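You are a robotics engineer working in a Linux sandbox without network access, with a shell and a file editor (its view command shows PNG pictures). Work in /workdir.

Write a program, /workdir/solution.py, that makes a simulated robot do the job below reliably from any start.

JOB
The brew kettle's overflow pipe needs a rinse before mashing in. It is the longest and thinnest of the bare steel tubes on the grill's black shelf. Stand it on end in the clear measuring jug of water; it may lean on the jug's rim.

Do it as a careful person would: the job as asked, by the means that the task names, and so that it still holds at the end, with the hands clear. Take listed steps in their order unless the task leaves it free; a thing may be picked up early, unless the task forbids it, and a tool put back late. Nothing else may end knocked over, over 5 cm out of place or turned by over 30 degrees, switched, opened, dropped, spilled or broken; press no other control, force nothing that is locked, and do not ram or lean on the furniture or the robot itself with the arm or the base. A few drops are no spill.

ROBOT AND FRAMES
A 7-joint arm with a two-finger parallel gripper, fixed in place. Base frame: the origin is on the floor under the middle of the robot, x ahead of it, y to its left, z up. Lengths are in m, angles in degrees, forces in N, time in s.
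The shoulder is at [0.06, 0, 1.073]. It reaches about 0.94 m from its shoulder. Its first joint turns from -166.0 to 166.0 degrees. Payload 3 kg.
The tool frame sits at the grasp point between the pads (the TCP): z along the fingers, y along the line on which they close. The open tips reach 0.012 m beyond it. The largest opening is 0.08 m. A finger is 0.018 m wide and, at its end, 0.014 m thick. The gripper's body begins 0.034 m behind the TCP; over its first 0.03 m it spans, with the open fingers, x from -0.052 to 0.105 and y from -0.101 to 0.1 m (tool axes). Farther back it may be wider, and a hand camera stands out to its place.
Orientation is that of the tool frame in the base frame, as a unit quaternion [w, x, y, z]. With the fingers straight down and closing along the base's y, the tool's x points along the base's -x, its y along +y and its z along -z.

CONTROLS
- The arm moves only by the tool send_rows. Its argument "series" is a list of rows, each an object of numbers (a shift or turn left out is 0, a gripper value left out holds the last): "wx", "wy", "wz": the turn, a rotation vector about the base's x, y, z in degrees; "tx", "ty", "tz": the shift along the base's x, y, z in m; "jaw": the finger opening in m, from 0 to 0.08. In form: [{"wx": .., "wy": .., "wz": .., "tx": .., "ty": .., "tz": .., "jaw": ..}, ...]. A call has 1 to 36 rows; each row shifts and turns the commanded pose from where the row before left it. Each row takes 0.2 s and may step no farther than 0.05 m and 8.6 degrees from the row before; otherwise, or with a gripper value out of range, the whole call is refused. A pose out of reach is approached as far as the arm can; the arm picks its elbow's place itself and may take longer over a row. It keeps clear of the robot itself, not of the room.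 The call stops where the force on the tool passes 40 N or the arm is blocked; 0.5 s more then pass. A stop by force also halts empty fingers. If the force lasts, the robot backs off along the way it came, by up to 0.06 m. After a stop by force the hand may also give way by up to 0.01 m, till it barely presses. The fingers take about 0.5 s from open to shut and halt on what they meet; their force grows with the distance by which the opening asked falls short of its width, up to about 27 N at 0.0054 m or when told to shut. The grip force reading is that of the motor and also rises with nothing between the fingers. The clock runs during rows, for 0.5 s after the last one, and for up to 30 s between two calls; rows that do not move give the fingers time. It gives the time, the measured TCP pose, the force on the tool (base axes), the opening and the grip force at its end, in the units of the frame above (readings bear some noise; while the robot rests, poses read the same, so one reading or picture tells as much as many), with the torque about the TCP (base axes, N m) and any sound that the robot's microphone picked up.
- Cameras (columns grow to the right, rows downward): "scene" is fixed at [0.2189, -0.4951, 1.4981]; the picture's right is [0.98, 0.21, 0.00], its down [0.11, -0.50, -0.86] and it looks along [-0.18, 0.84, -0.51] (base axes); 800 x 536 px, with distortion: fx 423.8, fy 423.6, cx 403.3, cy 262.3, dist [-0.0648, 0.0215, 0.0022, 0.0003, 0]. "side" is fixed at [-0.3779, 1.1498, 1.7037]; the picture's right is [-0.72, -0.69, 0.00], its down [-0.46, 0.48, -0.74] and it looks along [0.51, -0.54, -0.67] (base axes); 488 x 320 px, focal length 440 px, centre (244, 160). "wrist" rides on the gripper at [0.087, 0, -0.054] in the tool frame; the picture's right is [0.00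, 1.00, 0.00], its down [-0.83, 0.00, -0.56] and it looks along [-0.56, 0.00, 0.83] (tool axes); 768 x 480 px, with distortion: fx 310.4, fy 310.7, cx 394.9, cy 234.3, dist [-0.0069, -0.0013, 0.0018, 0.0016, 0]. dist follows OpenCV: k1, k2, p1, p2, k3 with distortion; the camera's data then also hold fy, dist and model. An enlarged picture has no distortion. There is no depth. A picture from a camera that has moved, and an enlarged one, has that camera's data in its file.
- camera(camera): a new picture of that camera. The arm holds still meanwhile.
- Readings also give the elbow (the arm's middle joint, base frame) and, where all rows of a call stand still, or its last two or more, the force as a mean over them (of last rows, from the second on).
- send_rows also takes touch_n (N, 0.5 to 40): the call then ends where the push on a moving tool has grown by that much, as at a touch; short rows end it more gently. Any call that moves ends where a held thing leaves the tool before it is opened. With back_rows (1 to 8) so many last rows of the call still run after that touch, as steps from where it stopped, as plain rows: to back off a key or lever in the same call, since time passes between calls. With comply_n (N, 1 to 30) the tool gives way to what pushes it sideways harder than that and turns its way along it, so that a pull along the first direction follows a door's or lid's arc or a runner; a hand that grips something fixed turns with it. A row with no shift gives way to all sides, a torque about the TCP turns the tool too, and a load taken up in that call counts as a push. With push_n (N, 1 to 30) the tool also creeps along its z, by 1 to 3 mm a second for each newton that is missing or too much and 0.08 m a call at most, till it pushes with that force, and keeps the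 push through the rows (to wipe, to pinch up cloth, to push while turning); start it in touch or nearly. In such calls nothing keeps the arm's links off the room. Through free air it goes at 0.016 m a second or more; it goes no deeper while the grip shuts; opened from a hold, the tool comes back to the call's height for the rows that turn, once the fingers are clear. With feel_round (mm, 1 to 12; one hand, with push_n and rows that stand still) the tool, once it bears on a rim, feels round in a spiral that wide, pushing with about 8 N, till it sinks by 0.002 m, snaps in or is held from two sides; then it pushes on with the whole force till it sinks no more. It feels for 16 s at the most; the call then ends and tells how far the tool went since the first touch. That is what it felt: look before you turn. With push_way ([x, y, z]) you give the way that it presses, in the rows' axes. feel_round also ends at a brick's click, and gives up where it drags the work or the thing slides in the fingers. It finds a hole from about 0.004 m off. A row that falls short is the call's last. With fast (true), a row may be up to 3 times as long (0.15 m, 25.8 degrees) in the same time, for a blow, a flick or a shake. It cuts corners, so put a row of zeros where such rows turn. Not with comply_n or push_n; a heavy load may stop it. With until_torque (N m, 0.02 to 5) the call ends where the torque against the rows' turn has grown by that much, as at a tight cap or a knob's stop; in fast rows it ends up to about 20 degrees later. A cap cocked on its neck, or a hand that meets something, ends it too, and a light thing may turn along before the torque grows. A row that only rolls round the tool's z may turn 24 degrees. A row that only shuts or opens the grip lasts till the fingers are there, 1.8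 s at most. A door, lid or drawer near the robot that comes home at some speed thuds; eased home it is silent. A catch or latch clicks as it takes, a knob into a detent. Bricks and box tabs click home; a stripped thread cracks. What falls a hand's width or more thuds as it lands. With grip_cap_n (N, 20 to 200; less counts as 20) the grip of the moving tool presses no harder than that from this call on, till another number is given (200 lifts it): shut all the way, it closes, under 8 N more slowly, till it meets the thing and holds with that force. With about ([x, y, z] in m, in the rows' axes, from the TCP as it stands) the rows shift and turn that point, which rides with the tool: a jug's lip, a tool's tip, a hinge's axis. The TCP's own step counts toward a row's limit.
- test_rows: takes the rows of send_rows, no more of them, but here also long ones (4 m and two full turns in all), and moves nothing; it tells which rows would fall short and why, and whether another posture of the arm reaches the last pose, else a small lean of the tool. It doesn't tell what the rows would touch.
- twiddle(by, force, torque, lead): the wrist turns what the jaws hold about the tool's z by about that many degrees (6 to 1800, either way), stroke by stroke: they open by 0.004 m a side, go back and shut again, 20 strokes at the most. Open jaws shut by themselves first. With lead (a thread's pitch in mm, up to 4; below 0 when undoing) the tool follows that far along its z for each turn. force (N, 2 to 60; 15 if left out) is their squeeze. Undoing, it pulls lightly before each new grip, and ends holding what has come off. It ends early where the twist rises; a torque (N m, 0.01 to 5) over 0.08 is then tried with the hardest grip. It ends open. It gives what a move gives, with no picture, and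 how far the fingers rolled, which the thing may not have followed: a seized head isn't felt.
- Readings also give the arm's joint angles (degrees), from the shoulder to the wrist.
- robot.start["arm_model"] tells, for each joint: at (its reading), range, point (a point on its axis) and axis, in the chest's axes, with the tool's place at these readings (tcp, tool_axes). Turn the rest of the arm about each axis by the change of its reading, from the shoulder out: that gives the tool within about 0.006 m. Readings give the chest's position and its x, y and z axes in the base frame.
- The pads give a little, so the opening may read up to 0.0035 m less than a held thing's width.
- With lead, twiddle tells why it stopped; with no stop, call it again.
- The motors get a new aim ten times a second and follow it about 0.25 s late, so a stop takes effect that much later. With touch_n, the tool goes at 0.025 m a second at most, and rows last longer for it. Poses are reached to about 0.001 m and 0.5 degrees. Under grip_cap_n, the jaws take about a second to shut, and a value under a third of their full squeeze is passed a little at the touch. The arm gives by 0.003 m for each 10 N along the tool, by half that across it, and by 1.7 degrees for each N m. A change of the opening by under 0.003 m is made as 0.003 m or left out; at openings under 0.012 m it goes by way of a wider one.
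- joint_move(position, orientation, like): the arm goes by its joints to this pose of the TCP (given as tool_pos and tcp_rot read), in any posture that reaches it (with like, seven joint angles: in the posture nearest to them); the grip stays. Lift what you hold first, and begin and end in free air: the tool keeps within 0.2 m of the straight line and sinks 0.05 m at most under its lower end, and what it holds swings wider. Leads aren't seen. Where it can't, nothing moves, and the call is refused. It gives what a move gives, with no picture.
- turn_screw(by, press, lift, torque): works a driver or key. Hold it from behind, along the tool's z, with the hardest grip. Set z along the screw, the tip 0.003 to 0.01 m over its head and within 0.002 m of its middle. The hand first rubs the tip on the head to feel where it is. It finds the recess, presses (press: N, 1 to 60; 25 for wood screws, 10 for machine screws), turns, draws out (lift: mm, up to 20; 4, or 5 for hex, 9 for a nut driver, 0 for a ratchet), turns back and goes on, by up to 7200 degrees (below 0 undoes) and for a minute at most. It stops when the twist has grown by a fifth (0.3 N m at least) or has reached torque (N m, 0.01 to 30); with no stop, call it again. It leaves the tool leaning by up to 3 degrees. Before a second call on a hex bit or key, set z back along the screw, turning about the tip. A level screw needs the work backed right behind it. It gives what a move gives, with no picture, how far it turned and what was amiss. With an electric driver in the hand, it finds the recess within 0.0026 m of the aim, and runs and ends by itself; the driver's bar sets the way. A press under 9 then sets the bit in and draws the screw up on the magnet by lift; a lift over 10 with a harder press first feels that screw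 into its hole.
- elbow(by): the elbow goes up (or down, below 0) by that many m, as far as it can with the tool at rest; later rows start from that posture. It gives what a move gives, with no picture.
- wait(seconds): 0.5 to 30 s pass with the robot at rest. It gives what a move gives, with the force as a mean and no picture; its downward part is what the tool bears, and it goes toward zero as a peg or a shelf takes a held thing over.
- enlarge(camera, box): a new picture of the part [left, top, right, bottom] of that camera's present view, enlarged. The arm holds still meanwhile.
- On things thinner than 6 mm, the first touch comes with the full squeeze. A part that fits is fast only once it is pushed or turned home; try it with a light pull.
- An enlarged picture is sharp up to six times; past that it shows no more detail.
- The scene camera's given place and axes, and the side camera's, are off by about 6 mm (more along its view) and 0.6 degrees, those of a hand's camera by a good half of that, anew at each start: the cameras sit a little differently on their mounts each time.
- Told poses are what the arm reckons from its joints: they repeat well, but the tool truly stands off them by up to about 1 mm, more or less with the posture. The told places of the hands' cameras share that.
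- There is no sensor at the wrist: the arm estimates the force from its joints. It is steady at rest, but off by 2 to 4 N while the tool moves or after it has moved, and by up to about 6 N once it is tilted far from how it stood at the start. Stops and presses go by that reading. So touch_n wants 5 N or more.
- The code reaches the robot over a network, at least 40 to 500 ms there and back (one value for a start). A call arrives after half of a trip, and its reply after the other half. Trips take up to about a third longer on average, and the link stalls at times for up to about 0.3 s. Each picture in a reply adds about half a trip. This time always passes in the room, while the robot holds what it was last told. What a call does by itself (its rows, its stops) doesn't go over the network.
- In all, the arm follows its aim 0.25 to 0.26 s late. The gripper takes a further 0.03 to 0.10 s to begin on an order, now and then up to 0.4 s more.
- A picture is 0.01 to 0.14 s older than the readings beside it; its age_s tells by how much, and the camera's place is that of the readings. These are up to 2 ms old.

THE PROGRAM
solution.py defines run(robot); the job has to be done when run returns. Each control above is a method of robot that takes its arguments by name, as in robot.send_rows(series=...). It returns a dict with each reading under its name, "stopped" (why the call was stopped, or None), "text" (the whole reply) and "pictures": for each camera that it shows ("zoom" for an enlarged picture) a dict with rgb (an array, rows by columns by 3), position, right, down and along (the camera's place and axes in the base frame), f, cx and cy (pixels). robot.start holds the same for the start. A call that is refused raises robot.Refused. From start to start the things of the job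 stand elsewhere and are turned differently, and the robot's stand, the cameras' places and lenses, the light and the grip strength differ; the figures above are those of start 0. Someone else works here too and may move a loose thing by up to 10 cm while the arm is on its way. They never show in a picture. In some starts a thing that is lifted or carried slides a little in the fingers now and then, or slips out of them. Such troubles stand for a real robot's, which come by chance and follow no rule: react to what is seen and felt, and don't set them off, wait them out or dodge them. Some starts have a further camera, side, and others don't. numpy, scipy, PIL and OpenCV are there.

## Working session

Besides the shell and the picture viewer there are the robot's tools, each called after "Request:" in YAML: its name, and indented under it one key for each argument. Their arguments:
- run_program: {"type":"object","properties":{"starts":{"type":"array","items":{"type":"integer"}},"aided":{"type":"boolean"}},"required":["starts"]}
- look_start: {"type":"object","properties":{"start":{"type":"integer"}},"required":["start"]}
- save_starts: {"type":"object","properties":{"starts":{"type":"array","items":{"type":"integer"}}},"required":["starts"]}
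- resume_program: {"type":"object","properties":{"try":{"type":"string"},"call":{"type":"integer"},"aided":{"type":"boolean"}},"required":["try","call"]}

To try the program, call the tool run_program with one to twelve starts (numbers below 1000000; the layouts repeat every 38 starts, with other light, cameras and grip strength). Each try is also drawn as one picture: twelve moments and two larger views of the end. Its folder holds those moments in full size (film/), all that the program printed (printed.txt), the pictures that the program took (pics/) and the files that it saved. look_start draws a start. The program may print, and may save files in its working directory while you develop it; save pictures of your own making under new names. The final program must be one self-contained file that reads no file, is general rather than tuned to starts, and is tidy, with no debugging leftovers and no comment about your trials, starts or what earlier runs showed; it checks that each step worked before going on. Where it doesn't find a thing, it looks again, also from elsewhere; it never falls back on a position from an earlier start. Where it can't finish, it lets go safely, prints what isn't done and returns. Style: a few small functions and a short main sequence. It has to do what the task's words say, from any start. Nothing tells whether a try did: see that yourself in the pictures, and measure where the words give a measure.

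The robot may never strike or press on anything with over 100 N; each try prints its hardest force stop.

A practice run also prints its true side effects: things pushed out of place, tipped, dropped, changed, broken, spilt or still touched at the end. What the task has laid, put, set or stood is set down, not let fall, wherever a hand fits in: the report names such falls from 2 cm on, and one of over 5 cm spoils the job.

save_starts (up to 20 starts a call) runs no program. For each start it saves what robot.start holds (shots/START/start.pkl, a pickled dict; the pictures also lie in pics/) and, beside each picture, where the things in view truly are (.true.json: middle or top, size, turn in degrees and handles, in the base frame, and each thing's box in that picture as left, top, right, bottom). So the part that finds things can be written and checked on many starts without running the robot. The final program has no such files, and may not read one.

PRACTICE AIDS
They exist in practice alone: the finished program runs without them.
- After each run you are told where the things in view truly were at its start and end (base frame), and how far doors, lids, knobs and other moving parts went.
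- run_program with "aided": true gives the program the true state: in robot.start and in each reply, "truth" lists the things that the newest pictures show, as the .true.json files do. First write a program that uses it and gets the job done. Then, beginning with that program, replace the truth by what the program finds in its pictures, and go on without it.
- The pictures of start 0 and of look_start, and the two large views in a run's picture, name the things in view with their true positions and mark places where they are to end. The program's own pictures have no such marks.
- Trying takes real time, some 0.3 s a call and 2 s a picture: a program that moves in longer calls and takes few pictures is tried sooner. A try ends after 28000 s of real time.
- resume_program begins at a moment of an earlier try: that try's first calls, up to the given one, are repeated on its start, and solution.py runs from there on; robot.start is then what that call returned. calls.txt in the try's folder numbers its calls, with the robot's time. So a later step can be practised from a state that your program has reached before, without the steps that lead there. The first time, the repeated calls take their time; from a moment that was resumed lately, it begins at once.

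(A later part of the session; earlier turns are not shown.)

Request:
run_program:
  starts: [4,5,7,8,10,11,12,14,15,16,18,19]
  aided: true

```text
start 4: the program ran to its end; ended at 244 s after 106 calls; force stops 1, the hardest at 40 N; side effects: none; picture: runs/025_start4/film.png
truly, at the start (base frame, m): overflow pipe middle [0.154, 0.588, 0.696], turned 74.0 degrees; measuring jug middle [0.296, 0.735, 0.762], turned 175.0 degrees; spray bottle trigger middle [0.343, 0.331, 0.915], turned to -0.0 degrees (shut 0.0, open 20.0); spray bottle middle [0.338, 0.295, 0.825], turned -98.0 degrees
truly, at the end (base frame, m): overflow pipe middle [0.309, 0.698, 0.798], turned -72.0 degrees; measuring jug middle [0.296, 0.735, 0.762], turned 175.0 degrees; paper wad middle [0.261, 0.852, 0.715], turned -70.0 degrees; overflow inlet middle [0.133, 0.616, 0.703], turned -106.0 degrees; pipe collar middle [0.093, 0.662, 0.699], turned -112.0 degrees; pipe nut middle [0.082, 0.702, 0.694], turned -90.0 degrees; bagged spring middle [0.158, 0.499, 0.701], turned -173.0 degrees; brew sheet middle [0.139, 0.951, 0.69], its own corners [[-0.007, 1.049, 0.683], [0.008, 0.834, 0.684], [0.286, 0.853, 0.69], [0.27, 1.068, 0.69]], 100% lying open; spray bottle trigger middle [0.343, 0.331, 0.915], turned to -0.0 degrees (shut 0.0, open 20.0)
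truly, parts that move: spray bottle trigger turns from 0 (shut) to 20 (open) degrees: -0 at the start, -0 to -0 on the way, -0 at the end; tablet button slides from 0 (shut) to 1 (open) mm: -0 at the start, -0 to -0 on the way, -0 at the end; rear lid clip turns from 0 (shut) to 148 (open) degrees: -0 at the start, -0 to -0 on the way, -0 at the end; right lid clip turns from 0 (shut) to 148 (open) degrees: -0 at the start, -0 to -0 on the way, -0 at the end
scenario ['dropturn', '0.0']
pick_up: the fingers did not come down to the shelf
check_result: no pipe is seen standing in the jug
pick_up: test drop
check_result: no pipe is seen standing in the jug
pick_up: the fingers did not close on the pipe
check_result: no pipe is seen standing in the jug
Done: the pipe stands in the jug.

start 5: the program ran to its end; ended at 173 s after 64 calls; force stops 0; side effects: none; picture: runs/025_start5/film.png
truly, at the start (base frame, m): overflow pipe middle [0.104, 0.638, 0.696], turned 74.0 degrees; measuring jug middle [0.211, 0.791, 0.762], turned -176.0 degrees; spray bottle trigger middle [0.293, 0.381, 0.915], turned to -0.0 degrees (shut 0.0, open 20.0); spray bottle middle [0.288, 0.345, 0.825], turned -98.0 degrees; mash plate middle [0.119, 0.494, 0.696], turned -90.0 degrees; bagged spring middle [0.108, 0.548, 0.701], turned -173.0 degrees; overflow inlet middle [0.083, 0.665, 0.703], turned -108.0 degrees
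truly, at the end (base frame, m): overflow pipe middle [0.225, 0.755, 0.8], turned -160.0 degrees; measuring jug middle [0.211, 0.791, 0.762], turned -176.0 degrees; paper wad middle [0.211, 0.902, 0.715], turned -70.0 degrees; overflow inlet middle [0.081, 0.659, 0.703], turned -105.0 degrees; pipe collar middle [0.043, 0.712, 0.699], turned -112.0 degrees; pipe nut middle [0.032, 0.752, 0.694], turned -90.0 degrees; brew sheet middle [0.089, 1.001, 0.69], its own corners [[-0.057, 1.099, 0.683], [-0.042, 0.884, 0.684], [0.236, 0.903, 0.69], [0.22, 1.118, 0.69]], 100% lying open; bagged spring middle [0.108, 0.548, 0.701], turned -173.0 degrees; spray bottle trigger middle [0.293, 0.381, 0.915], turned to -0.0 degrees (shut 0.0, open 20.0); tablet middle [0.056, 1.045, 0.695], turned -92.0 degrees
truly, parts that move: spray bottle trigger turns from 0 (shut) to 20 (open) degrees: -0 at the start, -0 to -0 on the way, -0 at the end; tablet button slides from 0 (shut) to 1 (open) mm: -0 at the start, -0 to -0 on the way, -0 at the end; rear lid clip turns from 0 (shut) to 148 (open) degrees: -0 at the start, -0 to -0 on the way, -0 at the end; right lid clip turns from 0 (shut) to 148 (open) degrees: -0 at the start, -0 to -0 on the way, -0 at the end
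scenario ['droplow', '0.15']
pick_up: test drop
check_result: no pipe is seen standing in the jug
Done: the pipe stands in the jug.

start 7: the program ran to its end; ended at 136 s after 62 calls; force stops 0; side effects: none; picture: runs/025_start7/film.png
truly, at the start (base frame, m): overflow pipe middle [0.154, 0.588, 0.696], turned 74.0 degrees; measuring jug middle [0.281, 0.721, 0.762], turned 1.0 degrees; spray bottle trigger middle [0.343, 0.331, 0.915], turned to -0.0 degrees (shut 0.0, open 20.0); spray bottle middle [0.338, 0.295, 0.825], turned -98.0 degrees
truly, at the end (base frame, m): overflow pipe middle [0.265, 0.683, 0.8], turned 109.0 degrees; measuring jug middle [0.281, 0.721, 0.762], turned 1.0 degrees; paper wad middle [0.261, 0.852, 0.715], turned -70.0 degrees; overflow inlet middle [0.133, 0.615, 0.703], turned -107.0 degrees; pipe collar middle [0.093, 0.662, 0.699], turned -112.0 degrees; pipe nut middle [0.082, 0.702, 0.694], turned -90.0 degrees; bagged spring middle [0.158, 0.498, 0.701], turned -173.0 degrees; brew sheet middle [0.139, 0.951, 0.69], its own corners [[-0.007, 1.049, 0.683], [0.008, 0.834, 0.684], [0.286, 0.853, 0.69], [0.27, 1.068, 0.69]], 100% lying open; spray bottle trigger middle [0.343, 0.331, 0.915], turned to -0.0 degrees (shut 0.0, open 20.0); mash plate middle [0.168, 0.444, 0.696], turned -90.0 degrees; tablet middle [0.106, 0.995, 0.695], turned -92.0 degrees
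truly, parts that move: spray bottle trigger turns from 0 (shut) to 20 (open) degrees: -0 at the start, -0 to -0 on the way, -0 at the end; tablet button slides from 0 (shut) to 1 (open) mm: -0 at the start, -0 to -0 on the way, -0 at the end; rear lid clip turns from 0 (shut) to 148 (open) degrees: -0 at the start, -0 to -0 on the way, -0 at the end; right lid clip turns from 0 (shut) to 148 (open) degrees: -0 at the start, -0 to -0 on the way, -0 at the end
scenario ['dropturn', '0.0']
pick_up: test drop
check_result: no pipe is seen standing in the jug
Done: the pipe stands in the jug.

start 8: the program ran to its end; ended at 232 s after 103 calls; force stops 0; side effects: overflow pipe on the floor; overflow pipe was dropped, not set down; picture: runs/025_start8/film.png
truly, at the start (base frame, m): overflow pipe middle [0.154, 0.638, 0.696], turned 74.0 degrees; measuring jug middle [0.249, 0.773, 0.762], turned -3.0 degrees; spray bottle trigger middle [0.343, 0.381, 0.915], turned to -0.0 degrees (shut 0.0, open 20.0); spray bottle middle [0.338, 0.345, 0.825], turned -98.0 degrees
truly, at the end (base frame, m): overflow pipe middle [-0.081, 0.763, 0.006], turned 99.0 degrees; measuring jug middle [0.249, 0.773, 0.762], turned -3.0 degrees; overflow inlet middle [0.136, 0.674, 0.703], turned -107.0 degrees; pipe collar middle [0.093, 0.713, 0.699], turned -111.0 degrees; paper wad middle [0.261, 0.902, 0.715], turned -70.0 degrees; pipe nut middle [0.07, 0.739, 0.694], turned -93.0 degrees; bagged spring middle [0.158, 0.548, 0.701], turned -173.0 degrees; brew sheet middle [0.139, 1.001, 0.69], its own corners [[-0.007, 1.099, 0.683], [0.008, 0.884, 0.684], [0.286, 0.903, 0.69], [0.27, 1.118, 0.69]], 100% lying open; spray bottle trigger middle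 [0.343, 0.381, 0.915], turned to -0.0 degrees (shut 0.0, open 20.0)
truly, parts that move: spray bottle trigger turns from 0 (shut) to 20 (open) degrees: -0 at the start, -0 to -0 on the way, -0 at the end; tablet button slides from 0 (shut) to 1 (open) mm: -0 at the start, -0 to -0 on the way, -0 at the end; rear lid clip turns from 0 (shut) to 148 (open) degrees: -0 at the start, -0 to -0 on the way, -0 at the end; right lid clip turns from 0 (shut) to 148 (open) degrees: -0 at the start, -0 to -0 on the way, -0 at the end
scenario ['dropturn', '0.6']
pick_up: test drop
check_result: no pipe is seen standing in the jug
pick_up: the pipe was not found on the shelf
check_result: no pipe is seen standing in the jug
pick_up: the pipe was not found on the shelf
check_result: no pipe is seen standing in the jug
pick_up: the pipe was not found on the shelf
check_result: no pipe is seen standing in the jug
pick_up: the pipe was not found on the shelf
check_result: no pipe is seen standing in the jug
Not done: the pipe does not stand in the jug.

start 10: the program ran to its end; ended at 100 s after 46 calls; force stops 0; side effects: none; picture: runs/025_start10/film.png
truly, at the start (base frame, m): overflow pipe middle [0.104, 0.588, 0.696], turned 74.0 degrees; measuring jug middle [0.195, 0.73, 0.762], turned 0.0 degrees; grain bowl middle [-0.471, 0.501, 0.79], turned -75.0 degrees
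truly, at the end (base frame, m): overflow pipe middle [0.179, 0.692, 0.8], turned -57.0 degrees; measuring jug middle [0.195, 0.73, 0.762], turned 0.0 degrees; overflow inlet middle [0.083, 0.615, 0.703], turned -108.0 degrees; pipe collar middle [0.043, 0.662, 0.699], turned -112.0 degrees; pipe nut middle [0.032, 0.702, 0.694], turned -90.0 degrees; paper wad middle [0.211, 0.852, 0.715], turned -70.0 degrees; bagged spring middle [0.108, 0.498, 0.701], turned -173.0 degrees; brew sheet middle [0.089, 0.951, 0.69], its own corners [[-0.057, 1.049, 0.683], [-0.042, 0.834, 0.684], [0.236, 0.853, 0.69], [0.22, 1.068, 0.69]], 100% lying open; tablet middle [0.056, 0.995, 0.695], turned -92.0 degrees; mash plate middle [0.119, 0.444, 0.696], turned -90.0 degrees; spray bottle trigger middle [0.293, 0.331, 0.915], turned to -0.0 degrees (shut 0.0, open 20.0)
truly, parts that move: spray bottle trigger turns from 0 (shut) to 20 (open) degrees: -0 at the start, -0 to -0 on the way, -0 at the end; tablet button slides from 0 (shut) to 1 (open) mm: -0 at the start, -0 to -0 on the way, -0 at the end; rear lid clip turns from 0 (shut) to 148 (open) degrees: -0 at the start, -0 to -0 on the way, -0 at the end; right lid clip turns from 0 (shut) to 148 (open) degrees: -0 at the start, -0 to -0 on the way, -0 at the end
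scenario ['jug', '0.0', '-0.09']
stand_in_jug: the jug is no longer where it was
Done: the pipe stands in the jug.

start 11: the program ran to its end; ended at 104 s after 46 calls; force stops 0; side effects: none; picture: runs/025_start11/film.png
truly, at the start (base frame, m): overflow pipe middle [0.154, 0.638, 0.696], turned 74.0 degrees; measuring jug middle [0.245, 0.78, 0.762], turned 0.0 degrees; spray bottle trigger middle [0.343, 0.381, 0.915], turned to -0.0 degrees (shut 0.0, open 20.0); spray bottle middle [0.338, 0.345, 0.825], turned -98.0 degrees
truly, at the end (base frame, m): overflow pipe middle [0.189, 0.744, 0.8], turned -3.0 degrees; measuring jug middle [0.217, 0.785, 0.762], turned 24.0 degrees; pipe collar middle [0.094, 0.712, 0.699], turned -112.0 degrees; pipe nut middle [0.082, 0.752, 0.694], turned -90.0 degrees; overflow inlet middle [0.133, 0.665, 0.703], turned -107.0 degrees; paper wad middle [0.261, 0.902, 0.715], turned -70.0 degrees; bagged spring middle [0.158, 0.548, 0.701], turned -173.0 degrees; brew sheet middle [0.139, 1.001, 0.69], its own corners [[-0.007, 1.099, 0.683], [0.008, 0.884, 0.684], [0.286, 0.903, 0.69], [0.27, 1.118, 0.69]], 100% lying open; tablet middle [0.106, 1.045, 0.695], turned -92.0 degrees; mash plate middle [0.169, 0.494, 0.696], turned -90.0 degrees
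truly, parts that move: spray bottle trigger turns from 0 (shut) to 20 (open) degrees: -0 at the start, -0 to -0 on the way, -0 at the end; tablet button slides from 0 (shut) to 1 (open) mm: -0 at the start, -0 to -0 on the way, -0 at the end; rear lid clip turns from 0 (shut) to 148 (open) degrees: -0 at the start, -0 to -0 on the way, -0 at the end; right lid clip turns from 0 (shut) to 148 (open) degrees: -0 at the start, -0 to -0 on the way, -0 at the end
scenario ['jug', '-0.06', '0.0']
stand_in_jug: the jug is no longer where it was
Done: the pipe stands in the jug.

start 12: the program ran to its end; ended at 104 s after 46 calls; force stops 0; side effects: none; picture: runs/025_start12/film.png
truly, at the start (base frame, m): overflow pipe middle [0.154, 0.588, 0.696], turned 74.0 degrees; measuring jug middle [0.245, 0.73, 0.762], turned 0.0 degrees; spray bottle trigger middle [0.343, 0.331, 0.915], turned to -0.0 degrees (shut 0.0, open 20.0); spray bottle middle [0.338, 0.295, 0.825], turned -98.0 degrees; mash plate middle [0.169, 0.444, 0.696], turned -90.0 degrees; bagged spring middle [0.158, 0.498, 0.701], turned -173.0 degrees; overflow inlet middle [0.133, 0.615, 0.703], turned -108.0 degrees
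truly, at the end (base frame, m): overflow pipe middle [0.228, 0.693, 0.8], turned -65.0 degrees; measuring jug middle [0.245, 0.731, 0.762], turned -1.0 degrees; overflow inlet middle [0.133, 0.615, 0.703], turned -108.0 degrees; pipe collar middle [0.094, 0.662, 0.699], turned -112.0 degrees; pipe nut middle [0.082, 0.702, 0.694], turned -90.0 degrees; paper wad middle [0.261, 0.852, 0.715], turned -70.0 degrees; bagged spring middle [0.158, 0.498, 0.701], turned -173.0 degrees; brew sheet middle [0.139, 0.951, 0.69], its own corners [[-0.007, 1.049, 0.683], [0.008, 0.834, 0.684], [0.286, 0.853, 0.69], [0.27, 1.068, 0.69]], 100% lying open; tablet middle [0.106, 0.995, 0.695], turned -92.0 degrees; mash plate middle [0.169, 0.444, 0.696], turned -90.0 degrees; spray bottle trigger middle [0.343, 0.331, 0.915], turned to -0.0 degrees (shut 0.0, open 20.0)
truly, parts that move: spray bottle trigger turns from 0 (shut) to 20 (open) degrees: -0 at the start, -0 to -0 on the way, -0 at the end; tablet button slides from 0 (shut) to 1 (open) mm: -0 at the start, -0 to -0 on the way, -0 at the end; rear lid clip turns from 0 (shut) to 148 (open) degrees: -0 at the start, -0 to -0 on the way, -0 at the end; right lid clip turns from 0 (shut) to 148 (open) degrees: -0 at the start, -0 to -0 on the way, -0 at the end
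scenario ['jug', '0.0', '0.03']
stand_in_jug: the jug is no longer where it was
Done: the pipe stands in the jug.

start 14: the program ran to its end; ended at 141 s after 60 calls; force stops 0; side effects: none; picture: runs/025_start14/film.png
truly, at the start (base frame, m): overflow pipe middle [0.154, 0.638, 0.696], turned 74.0 degrees; measuring jug middle [0.245, 0.78, 0.762], turned 0.0 degrees
truly, at the end (base frame, m): overflow pipe middle [0.228, 0.743, 0.799], turned -58.0 degrees; measuring jug middle [0.245, 0.78, 0.762], turned 0.0 degrees; overflow inlet middle [0.133, 0.665, 0.703], turned -108.0 degrees; pipe collar middle [0.094, 0.712, 0.699], turned -112.0 degrees; pipe nut middle [0.082, 0.752, 0.694], turned -90.0 degrees; paper wad middle [0.261, 0.902, 0.715], turned -70.0 degrees; bagged spring middle [0.158, 0.548, 0.701], turned -173.0 degrees; brew sheet middle [0.139, 1.001, 0.69], its own corners [[-0.007, 1.099, 0.683], [0.008, 0.884, 0.684], [0.286, 0.903, 0.69], [0.27, 1.118, 0.69]], 100% lying open; tablet middle [0.106, 1.045, 0.695], turned -92.0 degrees; mash plate middle [0.169, 0.494, 0.696], turned -90.0 degrees; spray bottle trigger middle [0.343, 0.381, 0.915], turned to -0.0 degrees (shut 0.0, open 20.0)
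truly, parts that move: spray bottle trigger turns from 0 (shut) to 20 (open) degrees: -0 at the start, -0 to -0 on the way, -0 at the end; tablet button slides from 0 (shut) to 1 (open) mm: -0 at the start, -0 to -0 on the way, -0 at the end; rear lid clip turns from 0 (shut) to 148 (open) degrees: -0 at the start, -0 to -0 on the way, -0 at the end; right lid clip turns from 0 (shut) to 148 (open) degrees: -0 at the start, -0 to -0 on the way, -0 at the end
scenario ['pipe', '-0.03', '0.03']
pick_up: the fingers did not close on the pipe
check_result: no pipe is seen standing in the jug
Done: the pipe stands in the jug.

start 15: the program ran to its end; ended at 192 s after 71 calls; force stops 0; side effects: none; picture: runs/025_start15/film.png
truly, at the start (base frame, m): overflow pipe middle [0.154, 0.588, 0.696], turned 74.0 degrees; measuring jug middle [0.245, 0.73, 0.762], turned 0.0 degrees; spray bottle trigger middle [0.343, 0.331, 0.915], turned to -0.0 degrees (shut 0.0, open 20.0); spray bottle middle [0.338, 0.295, 0.825], turned -98.0 degrees
truly, at the end (base frame, m): overflow pipe middle [0.231, 0.692, 0.8], turned -58.0 degrees; measuring jug middle [0.245, 0.73, 0.762], turned 0.0 degrees; overflow inlet middle [0.133, 0.615, 0.703], turned -107.0 degrees; pipe collar middle [0.093, 0.662, 0.699], turned -112.0 degrees; pipe nut middle [0.082, 0.702, 0.694], turned -90.0 degrees; paper wad middle [0.261, 0.852, 0.715], turned -70.0 degrees; bagged spring middle [0.158, 0.498, 0.701], turned -173.0 degrees; brew sheet middle [0.139, 0.951, 0.69], its own corners [[-0.007, 1.049, 0.683], [0.008, 0.834, 0.684], [0.286, 0.853, 0.69], [0.27, 1.068, 0.69]], 100% lying open; tablet middle [0.106, 0.995, 0.695], turned -92.0 degrees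; mash plate middle [0.169, 0.444, 0.696], turned -90.0 degrees; spray bottle trigger middle [0.343, 0.331, 0.915], turned to -0.0 degrees (shut 0.0, open 20.0)
truly, parts that move: spray bottle trigger turns from 0 (shut) to 20 (open) degrees: -0 at the start, -0 to -0 on the way, -0 at the end; tablet button slides from 0 (shut) to 1 (open) mm: -0 at the start, -0 to -0 on the way, -0 at the end; rear lid clip turns from 0 (shut) to 148 (open) degrees: -0 at the start, -0 to -0 on the way, -0 at the end; right lid clip turns from 0 (shut) to 148 (open) degrees: -0 at the start, -0 to -0 on the way, -0 at the end
scenario ['layback']
stand_in_jug: the pipe did not sit well in the fingers
check_result: no pipe is seen standing in the jug
Done: the pipe stands in the jug.

start 16: the program ran to its end; ended at 71 s after 33 calls; force stops 0; side effects: none; picture: runs/025_start16/film.png
truly, at the start (base frame, m): overflow pipe middle [0.104, 0.588, 0.696], turned 74.0 degrees; measuring jug middle [0.195, 0.73, 0.762], turned 0.0 degrees; spray bottle trigger middle [0.293, 0.331, 0.915], turned to -0.0 degrees (shut 0.0, open 20.0); bagged spring middle [0.108, 0.498, 0.701], turned -173.0 degrees; mash plate middle [0.119, 0.444, 0.696], turned -90.0 degrees; overflow inlet middle [0.083, 0.615, 0.703], turned -108.0 degrees; spray bottle middle [0.288, 0.295, 0.825], turned -98.0 degrees
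truly, at the end (base frame, m): overflow pipe middle [0.155, 0.724, 0.786], turned -43.0 degrees; measuring jug middle [0.195, 0.73, 0.762], turned 0.0 degrees; overflow inlet middle [0.083, 0.615, 0.703], turned -108.0 degrees; pipe collar middle [0.043, 0.662, 0.699], turned -112.0 degrees; paper wad middle [0.211, 0.852, 0.715], turned -70.0 degrees; bagged spring middle [0.108, 0.498, 0.701], turned -173.0 degrees; brew sheet middle [0.089, 0.951, 0.69], its own corners [[-0.057, 1.049, 0.683], [-0.042, 0.834, 0.684], [0.236, 0.853, 0.69], [0.22, 1.068, 0.69]], 100% lying open; tablet middle [0.056, 0.995, 0.695], turned -92.0 degrees; mash plate middle [0.119, 0.444, 0.696], turned -90.0 degrees; spray bottle trigger middle [0.293, 0.331, 0.915], turned to -0.0 degrees (shut 0.0, open 20.0)
truly, parts that move: spray bottle trigger turns from 0 (shut) to 20 (open) degrees: -0 at the start, -0 to -0 on the way, -0 at the end; tablet button slides from 0 (shut) to 1 (open) mm: -0 at the start, -0 to -0 on the way, -0 at the end; rear lid clip turns from 0 (shut) to 148 (open) degrees: -0 at the start, -0 to -0 on the way, -0 at the end; right lid clip turns from 0 (shut) to 148 (open) degrees: -0 at the start, -0 to -0 on the way, -0 at the end
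scenario ['dropin', '0.1']
stand_in_jug: test drop
Done: the pipe stands in the jug.

start 18: the program ran to its end; ended at 175 s after 71 calls; force stops 0; side effects: none; picture: runs/025_start18/film.png
truly, at the start (base frame, m): overflow pipe middle [0.154, 0.588, 0.696], turned 74.0 degrees; measuring jug middle [0.245, 0.73, 0.762], turned 0.0 degrees; spray bottle trigger middle [0.343, 0.331, 0.915], turned to -0.0 degrees (shut 0.0, open 20.0); spray bottle middle [0.338, 0.295, 0.825], turned -98.0 degrees
truly, at the end (base frame, m): overflow pipe middle [0.221, 0.695, 0.799], turned -47.0 degrees; measuring jug middle [0.245, 0.73, 0.762], turned 0.0 degrees; pipe collar middle [0.094, 0.662, 0.699], turned -112.0 degrees; overflow inlet middle [0.133, 0.615, 0.703], turned -108.0 degrees; pipe nut middle [0.082, 0.702, 0.694], turned -90.0 degrees; paper wad middle [0.261, 0.852, 0.715], turned -70.0 degrees; bagged spring middle [0.158, 0.498, 0.701], turned -173.0 degrees; brew sheet middle [0.139, 0.951, 0.69], its own corners [[-0.007, 1.049, 0.683], [0.008, 0.834, 0.684], [0.286, 0.853, 0.69], [0.27, 1.068, 0.69]], 100% lying open; tablet middle [0.106, 0.995, 0.695], turned -92.0 degrees; mash plate middle [0.169, 0.444, 0.696], turned -90.0 degrees; spray bottle trigger middle [0.343, 0.331, 0.915], turned to -0.0 degrees (shut 0.0, open 20.0)
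truly, parts that move: spray bottle trigger turns from 0 (shut) to 20 (open) degrees: -0 at the start, -0 to -0 on the way, -0 at the end; tablet button slides from 0 (shut) to 1 (open) mm: -0 at the start, -0 to -0 on the way, -0 at the end; rear lid clip turns from 0 (shut) to 148 (open) degrees: -0 at the start, -0 to -0 on the way, -0 at the end; right lid clip turns from 0 (shut) to 148 (open) degrees: -0 at the start, -0 to -0 on the way, -0 at the end
scenario ['tilt', '22']
stand_in_jug: the pipe did not sit well in the fingers
check_result: no pipe is seen standing in the jug
Done: the pipe stands in the jug.

start 19: the program ran to its end; ended at 333 s after 137 calls; force stops 2, the hardest at 47 N; side effects: none; picture: runs/025_start19/film.png
truly, at the start (base frame, m): overflow pipe middle [0.104, 0.588, 0.696], turned 74.0 degrees; measuring jug middle [0.195, 0.73, 0.762], turned 0.0 degrees; spray bottle trigger middle [0.293, 0.331, 0.915], turned to -0.0 degrees (shut 0.0, open 20.0); spray bottle middle [0.288, 0.295, 0.825], turned -98.0 degrees; mash plate middle [0.119, 0.444, 0.696], turned -90.0 degrees; bagged spring middle [0.108, 0.498, 0.701], turned -173.0 degrees
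truly, at the end (base frame, m): overflow pipe middle [0.175, 0.695, 0.8], turned -53.0 degrees; measuring jug middle [0.196, 0.733, 0.762], turned 2.0 degrees; overflow inlet middle [0.086, 0.623, 0.703], turned -86.0 degrees; pipe collar middle [0.044, 0.662, 0.699], turned -112.0 degrees; pipe nut middle [0.032, 0.702, 0.694], turned -90.0 degrees; paper wad middle [0.211, 0.852, 0.715], turned -70.0 degrees; bagged spring middle [0.108, 0.498, 0.701], turned -173.0 degrees; brew sheet middle [0.089, 0.951, 0.69], its own corners [[-0.057, 1.049, 0.683], [-0.042, 0.834, 0.684], [0.236, 0.853, 0.69], [0.22, 1.068, 0.69]], 100% lying open; tablet middle [0.056, 0.995, 0.695], turned -92.0 degrees; mash plate middle [0.119, 0.444, 0.696], turned -90.0 degrees; spray bottle trigger middle [0.293, 0.331, 0.915], turned to -0.0 degrees (shut 0.0, open 20.0)
truly, parts that move: spray bottle trigger turns from 0 (shut) to 20 (open) degrees: -0 at the start, -0 to -0 on the way, -0 at the end; tablet button slides from 0 (shut) to 1 (open) mm: -0 at the start, -0 to -0 on the way, -0 at the end; rear lid clip turns from 0 (shut) to 148 (open) degrees: -0 at the start, -0 to -0 on the way, -0 at the end; right lid clip turns from 0 (shut) to 148 (open) degrees: -0 at the start, -0 to -0 on the way, -0 at the end
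scenario ['place', '0.14', '0.64', '20']
pick_up: test place
check_result: no pipe is seen standing in the jug
stand_in_jug: the pipe did not sit well in the fingers
check_result: no pipe is seen standing in the jug
pick_up: stopped in row 5: the force on the tool passed its limit at 40 N (the readings are from after the stop); the commanded pose is now the measured one
check_result: no pipe is seen standing in the jug
pick_up: stopped in row 6: the force on the tool passed its limit at 47 N (the readings are from after the stop); the commanded pose is now the measured one
check_result: no pipe is seen standing in the jug
Done: the pipe stands in the jug.
```

```bash
cd /workdir && grep -vE "score|find_" runs/025_start4/log.txt | cut -c1-185 | sed -n '1,16p;30,62p'
```

```text
2 pick_up/pick_up 1.1 [0.295 0.476 1.141] 0.08 (0.154 0.588 0.696) 90 [141. 112. 445.] (0.296 0.735 0.762)  
3 pick_up/pick_up/locate_jug/locate_jug 3.6 [0.222 0.66  1.028] 0.08 (0.154 0.588 0.696) 90 [-130.  -71.  313.] (0.296 0.735 0.762)  
   locate_jug -> [0.312 0.734 0.835]
5 pick_up/pick_up/locate_pipe/locate_pipe 5.6 [0.222 0.66  1.098] 0.08 (0.154 0.588 0.696) 90 [-168.  -73.  371.] (0.296 0.735 0.762)  
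7 pick_up/pick_up/locate_pipe/locate_pipe 15.7 [0.115 0.582 0.959] 0.08 (0.154 0.588 0.696) 90 [-115.   -7.  239.] (0.296 0.735 0.762)  
9 pick_up/pick_up/locate_pipe/locate_pipe 22.4 [0.2   0.582 0.958] 0.08 (0.154 0.588 0.696) 90 [-108.    6.  243.] (0.296 0.735 0.762)  
   locate_pipe -> ([0.1545 0.5877 0.696 ] -16.0)
13 pick_up/pick_up 24.4 [0.2   0.582 0.958] 0.0296 (0.154 0.588 0.696) 90 [-108.    6.  243.] (0.296 0.735 0.762)  
14 pick_up/pick_up/come_down/come_down 26.4 [0.071 0.611 0.935] 0.0296 (0.154 0.588 0.696) 90 [-86.   1. 239.] (0.296 0.735 0.762)  
15 pick_up/pick_up/come_down/come_down 28.1 [0.071 0.612 0.806] 0.0296 (0.154 0.588 0.696) 90 [-87.  -1. 110.] (0.296 0.735 0.762)  
16 pick_up/pick_up/come_down/come_down 30.4 [0.071 0.613 0.774] 0.0296 (0.154 0.588 0.696) 90 [-87.  -1.  78.] (0.296 0.735 0.762) stopped in row 9: the force on the tool changed by 
17  35.0 [0.071 0.612 1.07 ] 0.0296 (0.154 0.588 0.696) 90 [-86.  -0. 374.] (0.296 0.735 0.762)  
18 check_result/locate_jug/locate_jug 41.6 [0.138 0.658 1.027] 0.0296 (0.154 0.588 0.696) 90 [-171.   70.  284.] (0.296 0.735 0.762)  
   locate_jug -> [0.312 0.734 0.835]
20 check_result 44.3 [0.27  0.733 1.028] 0.0296 (0.154 0.588 0.696) 90 [-282.  145.  210.] (0.296 0.735 0.762)  
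   pipe_stands_in -> False
39 pick_up/pick_up 86.0 [0.071 0.612 0.703] 0.0112 (0.154 0.587 0.696) 90 [-87.  -1.   7.] (0.296 0.735 0.762)  
40 pick_up/pick_up 87.8 [0.07  0.612 0.743] 0.0112 (0.154 0.587 0.736) 90 [-87.  -1.   7.] (0.296 0.735 0.762)  
41 pick_up/pick_up 90.5 [0.071 0.611 0.934] 0.0112 (0.154 0.587 0.927) 90 [-87.  -0.   7.] (0.296 0.735 0.762)  
42 pick_up 92.3 [0.071 0.612 0.934] 0.0 (0.161 0.579 0.696) 90 [-96.  -6. 238.] (0.296 0.735 0.762)  
43  94.9 [0.071 0.612 1.07 ] 0.0 (0.161 0.579 0.696) 90 [-97.  -8. 374.] (0.296 0.735 0.762)  
44 check_result/locate_jug/locate_jug 101.5 [0.137 0.658 1.03 ] 0.0 (0.161 0.579 0.696) 90 [-166.   79.  291.] (0.296 0.735 0.762)  
   locate_jug -> [0.313 0.734 0.835]
46 check_result 104.1 [0.272 0.734 1.027] 0.0 (0.161 0.579 0.696) 90 [-278.  154.  212.] (0.296 0.735 0.762)  
   pipe_stands_in -> False
48  105.7 [0.271 0.733 1.071] 0.0 (0.161 0.579 0.696) 90 [-301.  155.  249.] (0.296 0.735 0.762)  
49 pick_up/pick_up 107.1 [0.271 0.733 1.071] 0.0798 (0.161 0.579 0.696) 90 [-301.  155.  249.] (0.296 0.735 0.762)  
50 pick_up/pick_up/locate_jug/locate_jug 113.5 [0.223 0.661 1.029] 0.0798 (0.161 0.579 0.696) 90 [-135.  -82.  310.] (0.296 0.735 0.762)  
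   locate_jug -> [0.309 0.735 0.835]
52 pick_up/pick_up/locate_pipe/locate_pipe 115.5 [0.222 0.661 1.098] 0.0798 (0.161 0.579 0.696) 90 [-174.  -82.  367.] (0.296 0.735 0.762)  
54 pick_up/pick_up/locate_pipe/locate_pipe 124.8 [0.116 0.577 0.958] 0.0798 (0.161 0.579 0.696) 90 [-109.   -2.  242.] (0.296 0.735 0.762)  
56 pick_up/pick_up/locate_pipe/locate_pipe 131.5 [0.2   0.579 0.958] 0.0798 (0.161 0.579 0.696) 90 [-114.   -0.  239.] (0.296 0.735 0.762)  
   locate_pipe -> ([0.1584 0.5802 0.696 ] -8.25)
60 pick_up/pick_up 133.4 [0.2   0.579 0.958] 0.0296 (0.161 0.579 0.696) 90 [-114.   -0.  239.] (0.296 0.735 0.762)  
61 pick_up/pick_up/come_down/come_down 139.4 [0.244 0.566 0.935] 0.0296 (0.161 0.579 0.696) 90 [-84.   0. 239.] (0.296 0.735 0.762)  
62 pick_up/pick_up/come_down/come_down 141.2 [0.244 0.568 0.806] 0.0296 (0.161 0.579 0.696) 90 [-84.   0. 111.] (0.296 0.735 0.762)  
63 pick_up/pick_up/come_down/come_down 145.6 [0.244 0.568 0.715] 0.0296 (0.161 0.579 0.696) 90 [-84.   1.  19.] (0.296 0.735 0.762)  
64 pick_up/pick_up/come_down/come_down 147.1 [0.245 0.568 0.714] 0.0296 (0.161 0.579 0.696) 90 [-84.   1.  18.] (0.296 0.735 0.762) stopped in row 5: the force on the tool changed by 
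65 pick_up/pick_up 148.3 [0.245 0.568 0.715] 0.0 (0.161 0.583 0.696) 90 [-85.  -3.  19.] (0.296 0.735 0.762)  
66 pick_up/pick_up 149.5 [0.244 0.567 0.714] 0.03 (0.162 0.589 0.696) 90 [-84. -10.  17.] (0.296 0.735 0.762)  
67  154.9 [0.244 0.567 1.07 ] 0.03 (0.162 0.589 0.696) 90 [-85. -11. 374.] (0.296 0.735 0.762)  
68 check_result/locate_jug/locate_jug 156.7 [0.138 0.66  1.029] 0.03 (0.162 0.589 0.696) 90 [-165.   71.  290.] (0.296 0.735 0.762)  
   locate_jug -> [0.311 0.735 0.835]
70 check_result 159.4 [0.27  0.735 1.028] 0.03 (0.162 0.589 0.696) 90 [-274.  146.  215.] (0.296 0.735 0.762)  
   pipe_stands_in -> False
72  161.0 [0.269 0.735 1.07 ] 0.03 (0.162 0.589 0.696) 90 [-297.  147.  250.] (0.296 0.735 0.762)  
73 pick_up/pick_up 162.3 [0.269 0.735 1.07 ] 0.08 (0.162 0.589 0.696) 90 [-299.  145.  249.] (0.296 0.735 0.762)  
74 pick_up/pick_up/locate_jug/locate_jug 168.8 [0.222 0.66  1.028] 0.08 (0.162 0.589 0.696) 90 [-135.  -69.  309.] (0.296 0.735 0.762)  
   locate_jug -> [0.312 0.736 0.835]
```

```bash
cd /workdir && grep -vE "find_jug|find_pipe|locate_jug|check_result|score|stands" runs/025_start19/log.txt | cut -c1-185 | sed -n '14,80p'; grep -B1 find_droop runs/025_start19/log.txt runs/025_start18/log.txt; grep -A3 -B3 find_droop runs/025_start18/log.txt | head -8| cut -c1-150
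```

```text
21 pick_up 45.8 [0.058 0.611 0.934] 0.0112 (0.14 0.64 0.928) 90 [-87.  -0.   6.] (0.195 0.73 0.762)  
22 pick_up 48.2 [0.058 0.61  0.736] 0.0112 (0.14 0.639 0.729) 90 [-87.  -1.   7.] (0.195 0.73 0.762)  
23 pick_up 50.4 [0.058 0.611 0.728] 0.0112 (0.14 0.64 0.721) 90 [-87.  -0.   7.] (0.195 0.73 0.762) stopped in row 7: the force on the tool changed by 
24 pick_up 52.3 [0.058 0.61  0.728] 0.0304 (0.138 0.646 0.712) 98 [-87.   6.  16.] (0.195 0.73 0.762)  
25  57.7 [0.058 0.61  1.071] 0.0304 (0.138 0.646 0.712) 98 [-88.   7. 359.] (0.195 0.73 0.762)  
30  67.7 [0.137 0.731 1.07 ] 0.0304 (0.138 0.646 0.712) 98 [-199.   85.  298.] (0.195 0.73 0.762)  
31 pick_up/pick_up 69.2 [0.137 0.731 1.07 ] 0.0798 (0.138 0.646 0.712) 98 [-199.   85.  298.] (0.195 0.73 0.762)  
34 pick_up/pick_up/locate_pipe/locate_pipe 78.0 [0.223 0.66  1.097] 0.0798 (0.138 0.646 0.712) 98 [-145.  -15.  367.] (0.195 0.73 0.762)  
36 pick_up/pick_up/locate_pipe/locate_pipe 87.6 [0.091 0.647 0.957] 0.0798 (0.138 0.646 0.712) 98 [-98.   1. 229.] (0.195 0.73 0.762)  
38 pick_up/pick_up/locate_pipe/locate_pipe 94.6 [0.175 0.646 0.958] 0.0798 (0.138 0.646 0.712) 98 [-106.   -0.  224.] (0.195 0.73 0.762)  
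   locate_pipe -> ([0.1337 0.6455 0.696 ] 18.75)
42 pick_up/pick_up 97.2 [0.175 0.646 0.958] 0.0304 (0.138 0.646 0.712) 98 [-106.   -0.  224.] (0.195 0.73 0.762)  
43 pick_up/pick_up/come_down/come_down 99.4 [0.051 0.618 0.935] 0.0304 (0.138 0.646 0.712) 98 [-92.  -1. 222.] (0.195 0.73 0.762)  
44 pick_up/pick_up/come_down/come_down 101.3 [0.052 0.618 0.806] 0.0304 (0.138 0.646 0.712) 98 [-91.  -2.  94.] (0.195 0.73 0.762)  
45 pick_up/pick_up/come_down/come_down 105.8 [0.051 0.618 0.728] 0.0304 (0.139 0.648 0.712) 98 [-93.   0.  16.] (0.195 0.73 0.762) stopped in row 18: the force on the tool changed b 
46 pick_up/pick_up 107.1 [0.051 0.618 0.728] 0.0113 (0.14 0.648 0.712) 98 [-94.   0.  16.] (0.195 0.73 0.762)  
47 pick_up/pick_up 109.0 [0.052 0.618 0.768] 0.0113 (0.14 0.647 0.751) 98 [-93.  -1.  17.] (0.195 0.73 0.762)  
48 pick_up/pick_up 111.7 [0.052 0.617 0.935] 0.0113 (0.14 0.647 0.918) 98 [-93.  -0.  17.] (0.195 0.73 0.762)  
51 stand_in_jug/hang_over/hang_over 122.2 [0.168 0.662 1.071] 0.0113 (0.184 0.696 0.984) 158 [-93.   0.  17.] (0.195 0.73 0.762)  
   find_droop -> None
53 stand_in_jug/lay_back/come_down/come_down 129.2 [0.05  0.617 0.934] 0.0113 (0.139 0.647 0.917) 98 [-94.  -0.  17.] (0.195 0.73 0.762)  
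54 stand_in_jug/lay_back/come_down/come_down 131.1 [0.052 0.617 0.806] 0.0113 (0.141 0.646 0.789) 98 [-94.  -1.  16.] (0.195 0.73 0.762)  
55 stand_in_jug/lay_back/come_down/come_down 135.4 [0.052 0.617 0.728] 0.0113 (0.141 0.646 0.712) 98 [-94.  -1.  16.] (0.195 0.73 0.762) stopped in row 18: the force on the tool changed
56 stand_in_jug/lay_back 137.3 [0.052 0.617 0.728] 0.0304 (0.14 0.647 0.712) 98 [-93.   1.  16.] (0.195 0.73 0.762)  
57 stand_in_jug/lay_back 140.5 [0.052 0.617 0.935] 0.0304 (0.14 0.647 0.712) 98 [-94.  -0. 223.] (0.195 0.73 0.762)  
58  143.0 [0.052 0.617 1.07 ] 0.0304 (0.14 0.647 0.712) 98 [-94.  -1. 358.] (0.195 0.73 0.762)  
63  153.1 [0.131 0.729 1.07 ] 0.0304 (0.14 0.647 0.712) 98 [-193.   84.  301.] (0.195 0.73 0.762)  
64 pick_up/pick_up 154.7 [0.131 0.729 1.07 ] 0.0798 (0.14 0.647 0.712) 98 [-194.   84.  301.] (0.195 0.73 0.762)  
67 pick_up/pick_up/locate_pipe/locate_pipe 163.5 [0.223 0.659 1.098] 0.0798 (0.14 0.647 0.712) 98 [-148.  -12.  366.] (0.195 0.73 0.762)  
69 pick_up/pick_up/locate_pipe/locate_pipe 173.4 [0.097 0.651 0.958] 0.0798 (0.14 0.647 0.712) 98 [-102.    4.  228.] (0.195 0.73 0.762)  
71 pick_up/pick_up/locate_pipe/locate_pipe 180.5 [0.184 0.651 0.958] 0.0798 (0.14 0.647 0.712) 98 [-100.   -4.  229.] (0.195 0.73 0.762)  
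   locate_pipe -> ([0.137  0.6466 0.696 ] 18.0)
75 pick_up/pick_up 183.0 [0.184 0.651 0.958] 0.0304 (0.14 0.647 0.712) 98 [-101.   -3.  229.] (0.195 0.73 0.762)  
76 pick_up/pick_up/come_down/come_down 189.8 [0.222 0.674 0.936] 0.0304 (0.14 0.647 0.712) 98 [-87.  -0. 223.] (0.195 0.73 0.762)  
77 pick_up/pick_up/come_down/come_down 191.4 [0.22  0.674 0.848] 0.0304 (0.14 0.647 0.712) 98 [-85.   2. 135.] (0.195 0.73 0.762) stopped in row 5: the force on the tool passed its 
78  195.2 [0.22  0.674 1.069] 0.0304 (0.14 0.647 0.712) 98 [-86.   3. 357.] (0.195 0.73 0.762)  
83  201.6 [0.136 0.732 1.07 ] 0.0304 (0.14 0.647 0.712) 98 [-197.   85.  299.] (0.195 0.73 0.762)  
84 pick_up/pick_up 203.2 [0.137 0.731 1.07 ] 0.0796 (0.14 0.647 0.712) 98 [-197.   85.  299.] (0.195 0.73 0.762)  
87 pick_up/pick_up/locate_pipe/locate_pipe 212.1 [0.222 0.659 1.098] 0.0796 (0.14 0.647 0.712) 98 [-148.  -14.  366.] (0.195 0.73 0.762)  
89 pick_up/pick_up/locate_pipe/locate_pipe 221.7 [0.094 0.649 0.958] 0.0796 (0.14 0.647 0.712) 98 [-99.   2. 229.] (0.195 0.73 0.762)  
91 pick_up/pick_up/locate_pipe/locate_pipe 228.7 [0.18  0.647 0.958] 0.0796 (0.14 0.647 0.712) 98 [-104.   -1.  227.] (0.195 0.73 0.762)  
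   locate_pipe -> ([0.1369 0.647  0.696 ] 18.0)
95 pick_up/pick_up 231.2 [0.181 0.648 0.958] 0.0305 (0.14 0.647 0.712) 98 [-104.   -1.  227.] (0.195 0.73 0.762)  
96 pick_up/pick_up/come_down/come_down 237.9 [0.218 0.675 0.934] 0.0305 (0.14 0.647 0.712) 98 [-84.   2. 222.] (0.195 0.73 0.762)  
97 pick_up/pick_up/come_down/come_down 239.7 [0.221 0.679 0.847] 0.0304 (0.14 0.647 0.712) 98 [-89.   9. 134.] (0.196 0.733 0.762) stopped in row 6: the force on the tool passed its 
98  243.5 [0.221 0.679 1.069] 0.0305 (0.14 0.647 0.712) 98 [-91.  13. 356.] (0.196 0.733 0.762)  
103  249.9 [0.138 0.733 1.07 ] 0.0305 (0.14 0.647 0.712) 98 [-199.   85.  299.] (0.196 0.733 0.762)  
104 pick_up/pick_up 251.7 [0.138 0.733 1.071] 0.0797 (0.14 0.647 0.712) 98 [-199.   84.  299.] (0.196 0.733 0.762)  
107 pick_up/pick_up/locate_pipe/locate_pipe 260.6 [0.222 0.66  1.098] 0.0797 (0.14 0.647 0.712) 98 [-148.  -15.  366.] (0.196 0.733 0.762)  
109 pick_up/pick_up/locate_pipe/locate_pipe 270.1 [0.097 0.649 0.958] 0.0797 (0.14 0.647 0.712) 98 [-101.    2.  229.] (0.196 0.733 0.762)  
111 pick_up/pick_up/locate_pipe/locate_pipe 277.2 [0.18  0.649 0.959] 0.0797 (0.14 0.647 0.712) 98 [-104.   -0.  227.] (0.196 0.733 0.762)  
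   locate_pipe -> ([0.1383 0.6475 0.696 ] 18.0)
115 pick_up/pick_up 279.7 [0.18  0.649 0.959] 0.0302 (0.14 0.647 0.712) 98 [-104.    0.  227.] (0.196 0.733 0.762)  
116 pick_up/pick_up/come_down/come_down 281.8 [0.056 0.621 0.934] 0.0302 (0.14 0.647 0.712) 98 [-90.  -2. 222.] (0.196 0.733 0.762)  
117 pick_up/pick_up/come_down/come_down 283.8 [0.056 0.62  0.806] 0.0302 (0.14 0.647 0.712) 98 [-88.  -1.  94.] (0.196 0.733 0.762)  
118 pick_up/pick_up/come_down/come_down 288.4 [0.056 0.621 0.725] 0.0302 (0.141 0.647 0.711) 98 [-89.  -1.  14.] (0.196 0.733 0.762) stopped in row 19: the force on the tool changed b 
119 pick_up/pick_up 289.7 [0.056 0.621 0.728] 0.011 (0.141 0.649 0.713) 98 [-90.  -0.  16.] (0.196 0.733 0.762)  
120 pick_up/pick_up 291.6 [0.056 0.62  0.766] 0.0112 (0.141 0.648 0.75) 98 [-90.  -0.  16.] (0.196 0.733 0.762)  
121 pick_up/pick_up 294.4 [0.056 0.62  0.934] 0.0112 (0.141 0.647 0.919) 98 [-89.  -0.  16.] (0.196 0.733 0.762)  
124 stand_in_jug/hang_over/hang_over 304.8 [0.173 0.666 1.072] 0.0112 (0.189 0.699 0.988) 158 [-90.   0.  16.] (0.196 0.733 0.762)  
   find_droop -> 8.5293
126 stand_in_jug/hang_over/hang_over 306.8 [0.174 0.665 1.072] 0.011 (0.176 0.694 0.986) 162 [-89.  -0.  16.] (0.196 0.733 0.762)  
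127 stand_in_jug 314.7 [0.174 0.665 0.895] 0.0112 (0.176 0.694 0.809) 162 [-89.  -0.  16.] (0.196 0.733 0.762)  
128 stand_in_jug 317.1 [0.174 0.669 0.887] 0.011 (0.176 0.698 0.8) 162 [-90.   0.  16.] (0.196 0.733 0.762) stopped in row 8: the force on the tool changed by 
129 stand_in_jug 318.4 [0.174 0.668 0.888] 0.011 (0.176 0.696 0.802) 162 [-89.   1.  16.] (0.196 0.733 0.762)  
131 stand_in_jug 322.5 [0.174 0.668 0.888] 0.0502 (0.175 0.695 0.8) 161 [-91.   2.  14.] (0.196 0.733 0.762)  
132 stand_in_jug 324.4 [0.118 0.644 0.89 ] 0.0502 (0.175 0.695 0.8) 161 [-91.   1.  75.] (0.196 0.733 0.762)  
runs/025_start19/log.txt-    score 1.1774 [1.60000e-02 2.20000e-03 1.14000e-02 6.03001e+01]
runs/025_start19/log.txt:   find_droop -> None
--
runs/025_start19/log.txt-    score 1.1815 [ 1.8300e-02  5.0000e-04 -9.0000e-04  8.5293e+00]
runs/025_start19/log.txt:   find_droop -> 8.5293
--
runs/025_start18/log.txt-    score 0.2676 [ 2.3400e-02  1.3000e-03  6.8000e-03 -1.2585e+01]
runs/025_start18/log.txt:   find_droop -> None
--
runs/025_start18/log.txt-    score 0.8682 [1.9900e-02 1.9000e-03 5.3000e-03 2.4333e+00]
runs/025_start18/log.txt:   find_droop -> 2.4333
   locate_jug -> [0.231 0.73  0.835]
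23 stand_in_jug/hang_over/hang_over 54.6 [0.225 0.662 1.071] 0.0111 (0.208 0.682 0.988) 159 [-85.  -0. -18.] (0.245 0.73 0.762)  
    score 0.2676 [ 2.3400e-02  1.3000e-03  6.8000e-03 -1.2585e+01]
   find_droop -> None
25 stand_in_jug/lay_back/come_down/come_down 62.4 [0.069 0.611 0.935] 0.0111 (0.152 0.588 0.949) 74 [-86.  -1. -14.] (0.245 0.73 0.762)  
26 stand_in_jug/lay_back/come_down/come_down 64.2 [0.069 0.611 0.806] 0.0111 (0.152 0.588 0.82) 74 [-86.  -0. -14.] (0.245 0.73 0.762)  
27 stand_in_jug/lay_back/come_down/come_down 68.7 [0.069 0.61  0.715] 0.0111 (0.152 0.587 0.728) 74 [-86.  -0. -13.] (0.245 0.73 0.762)  
--
```

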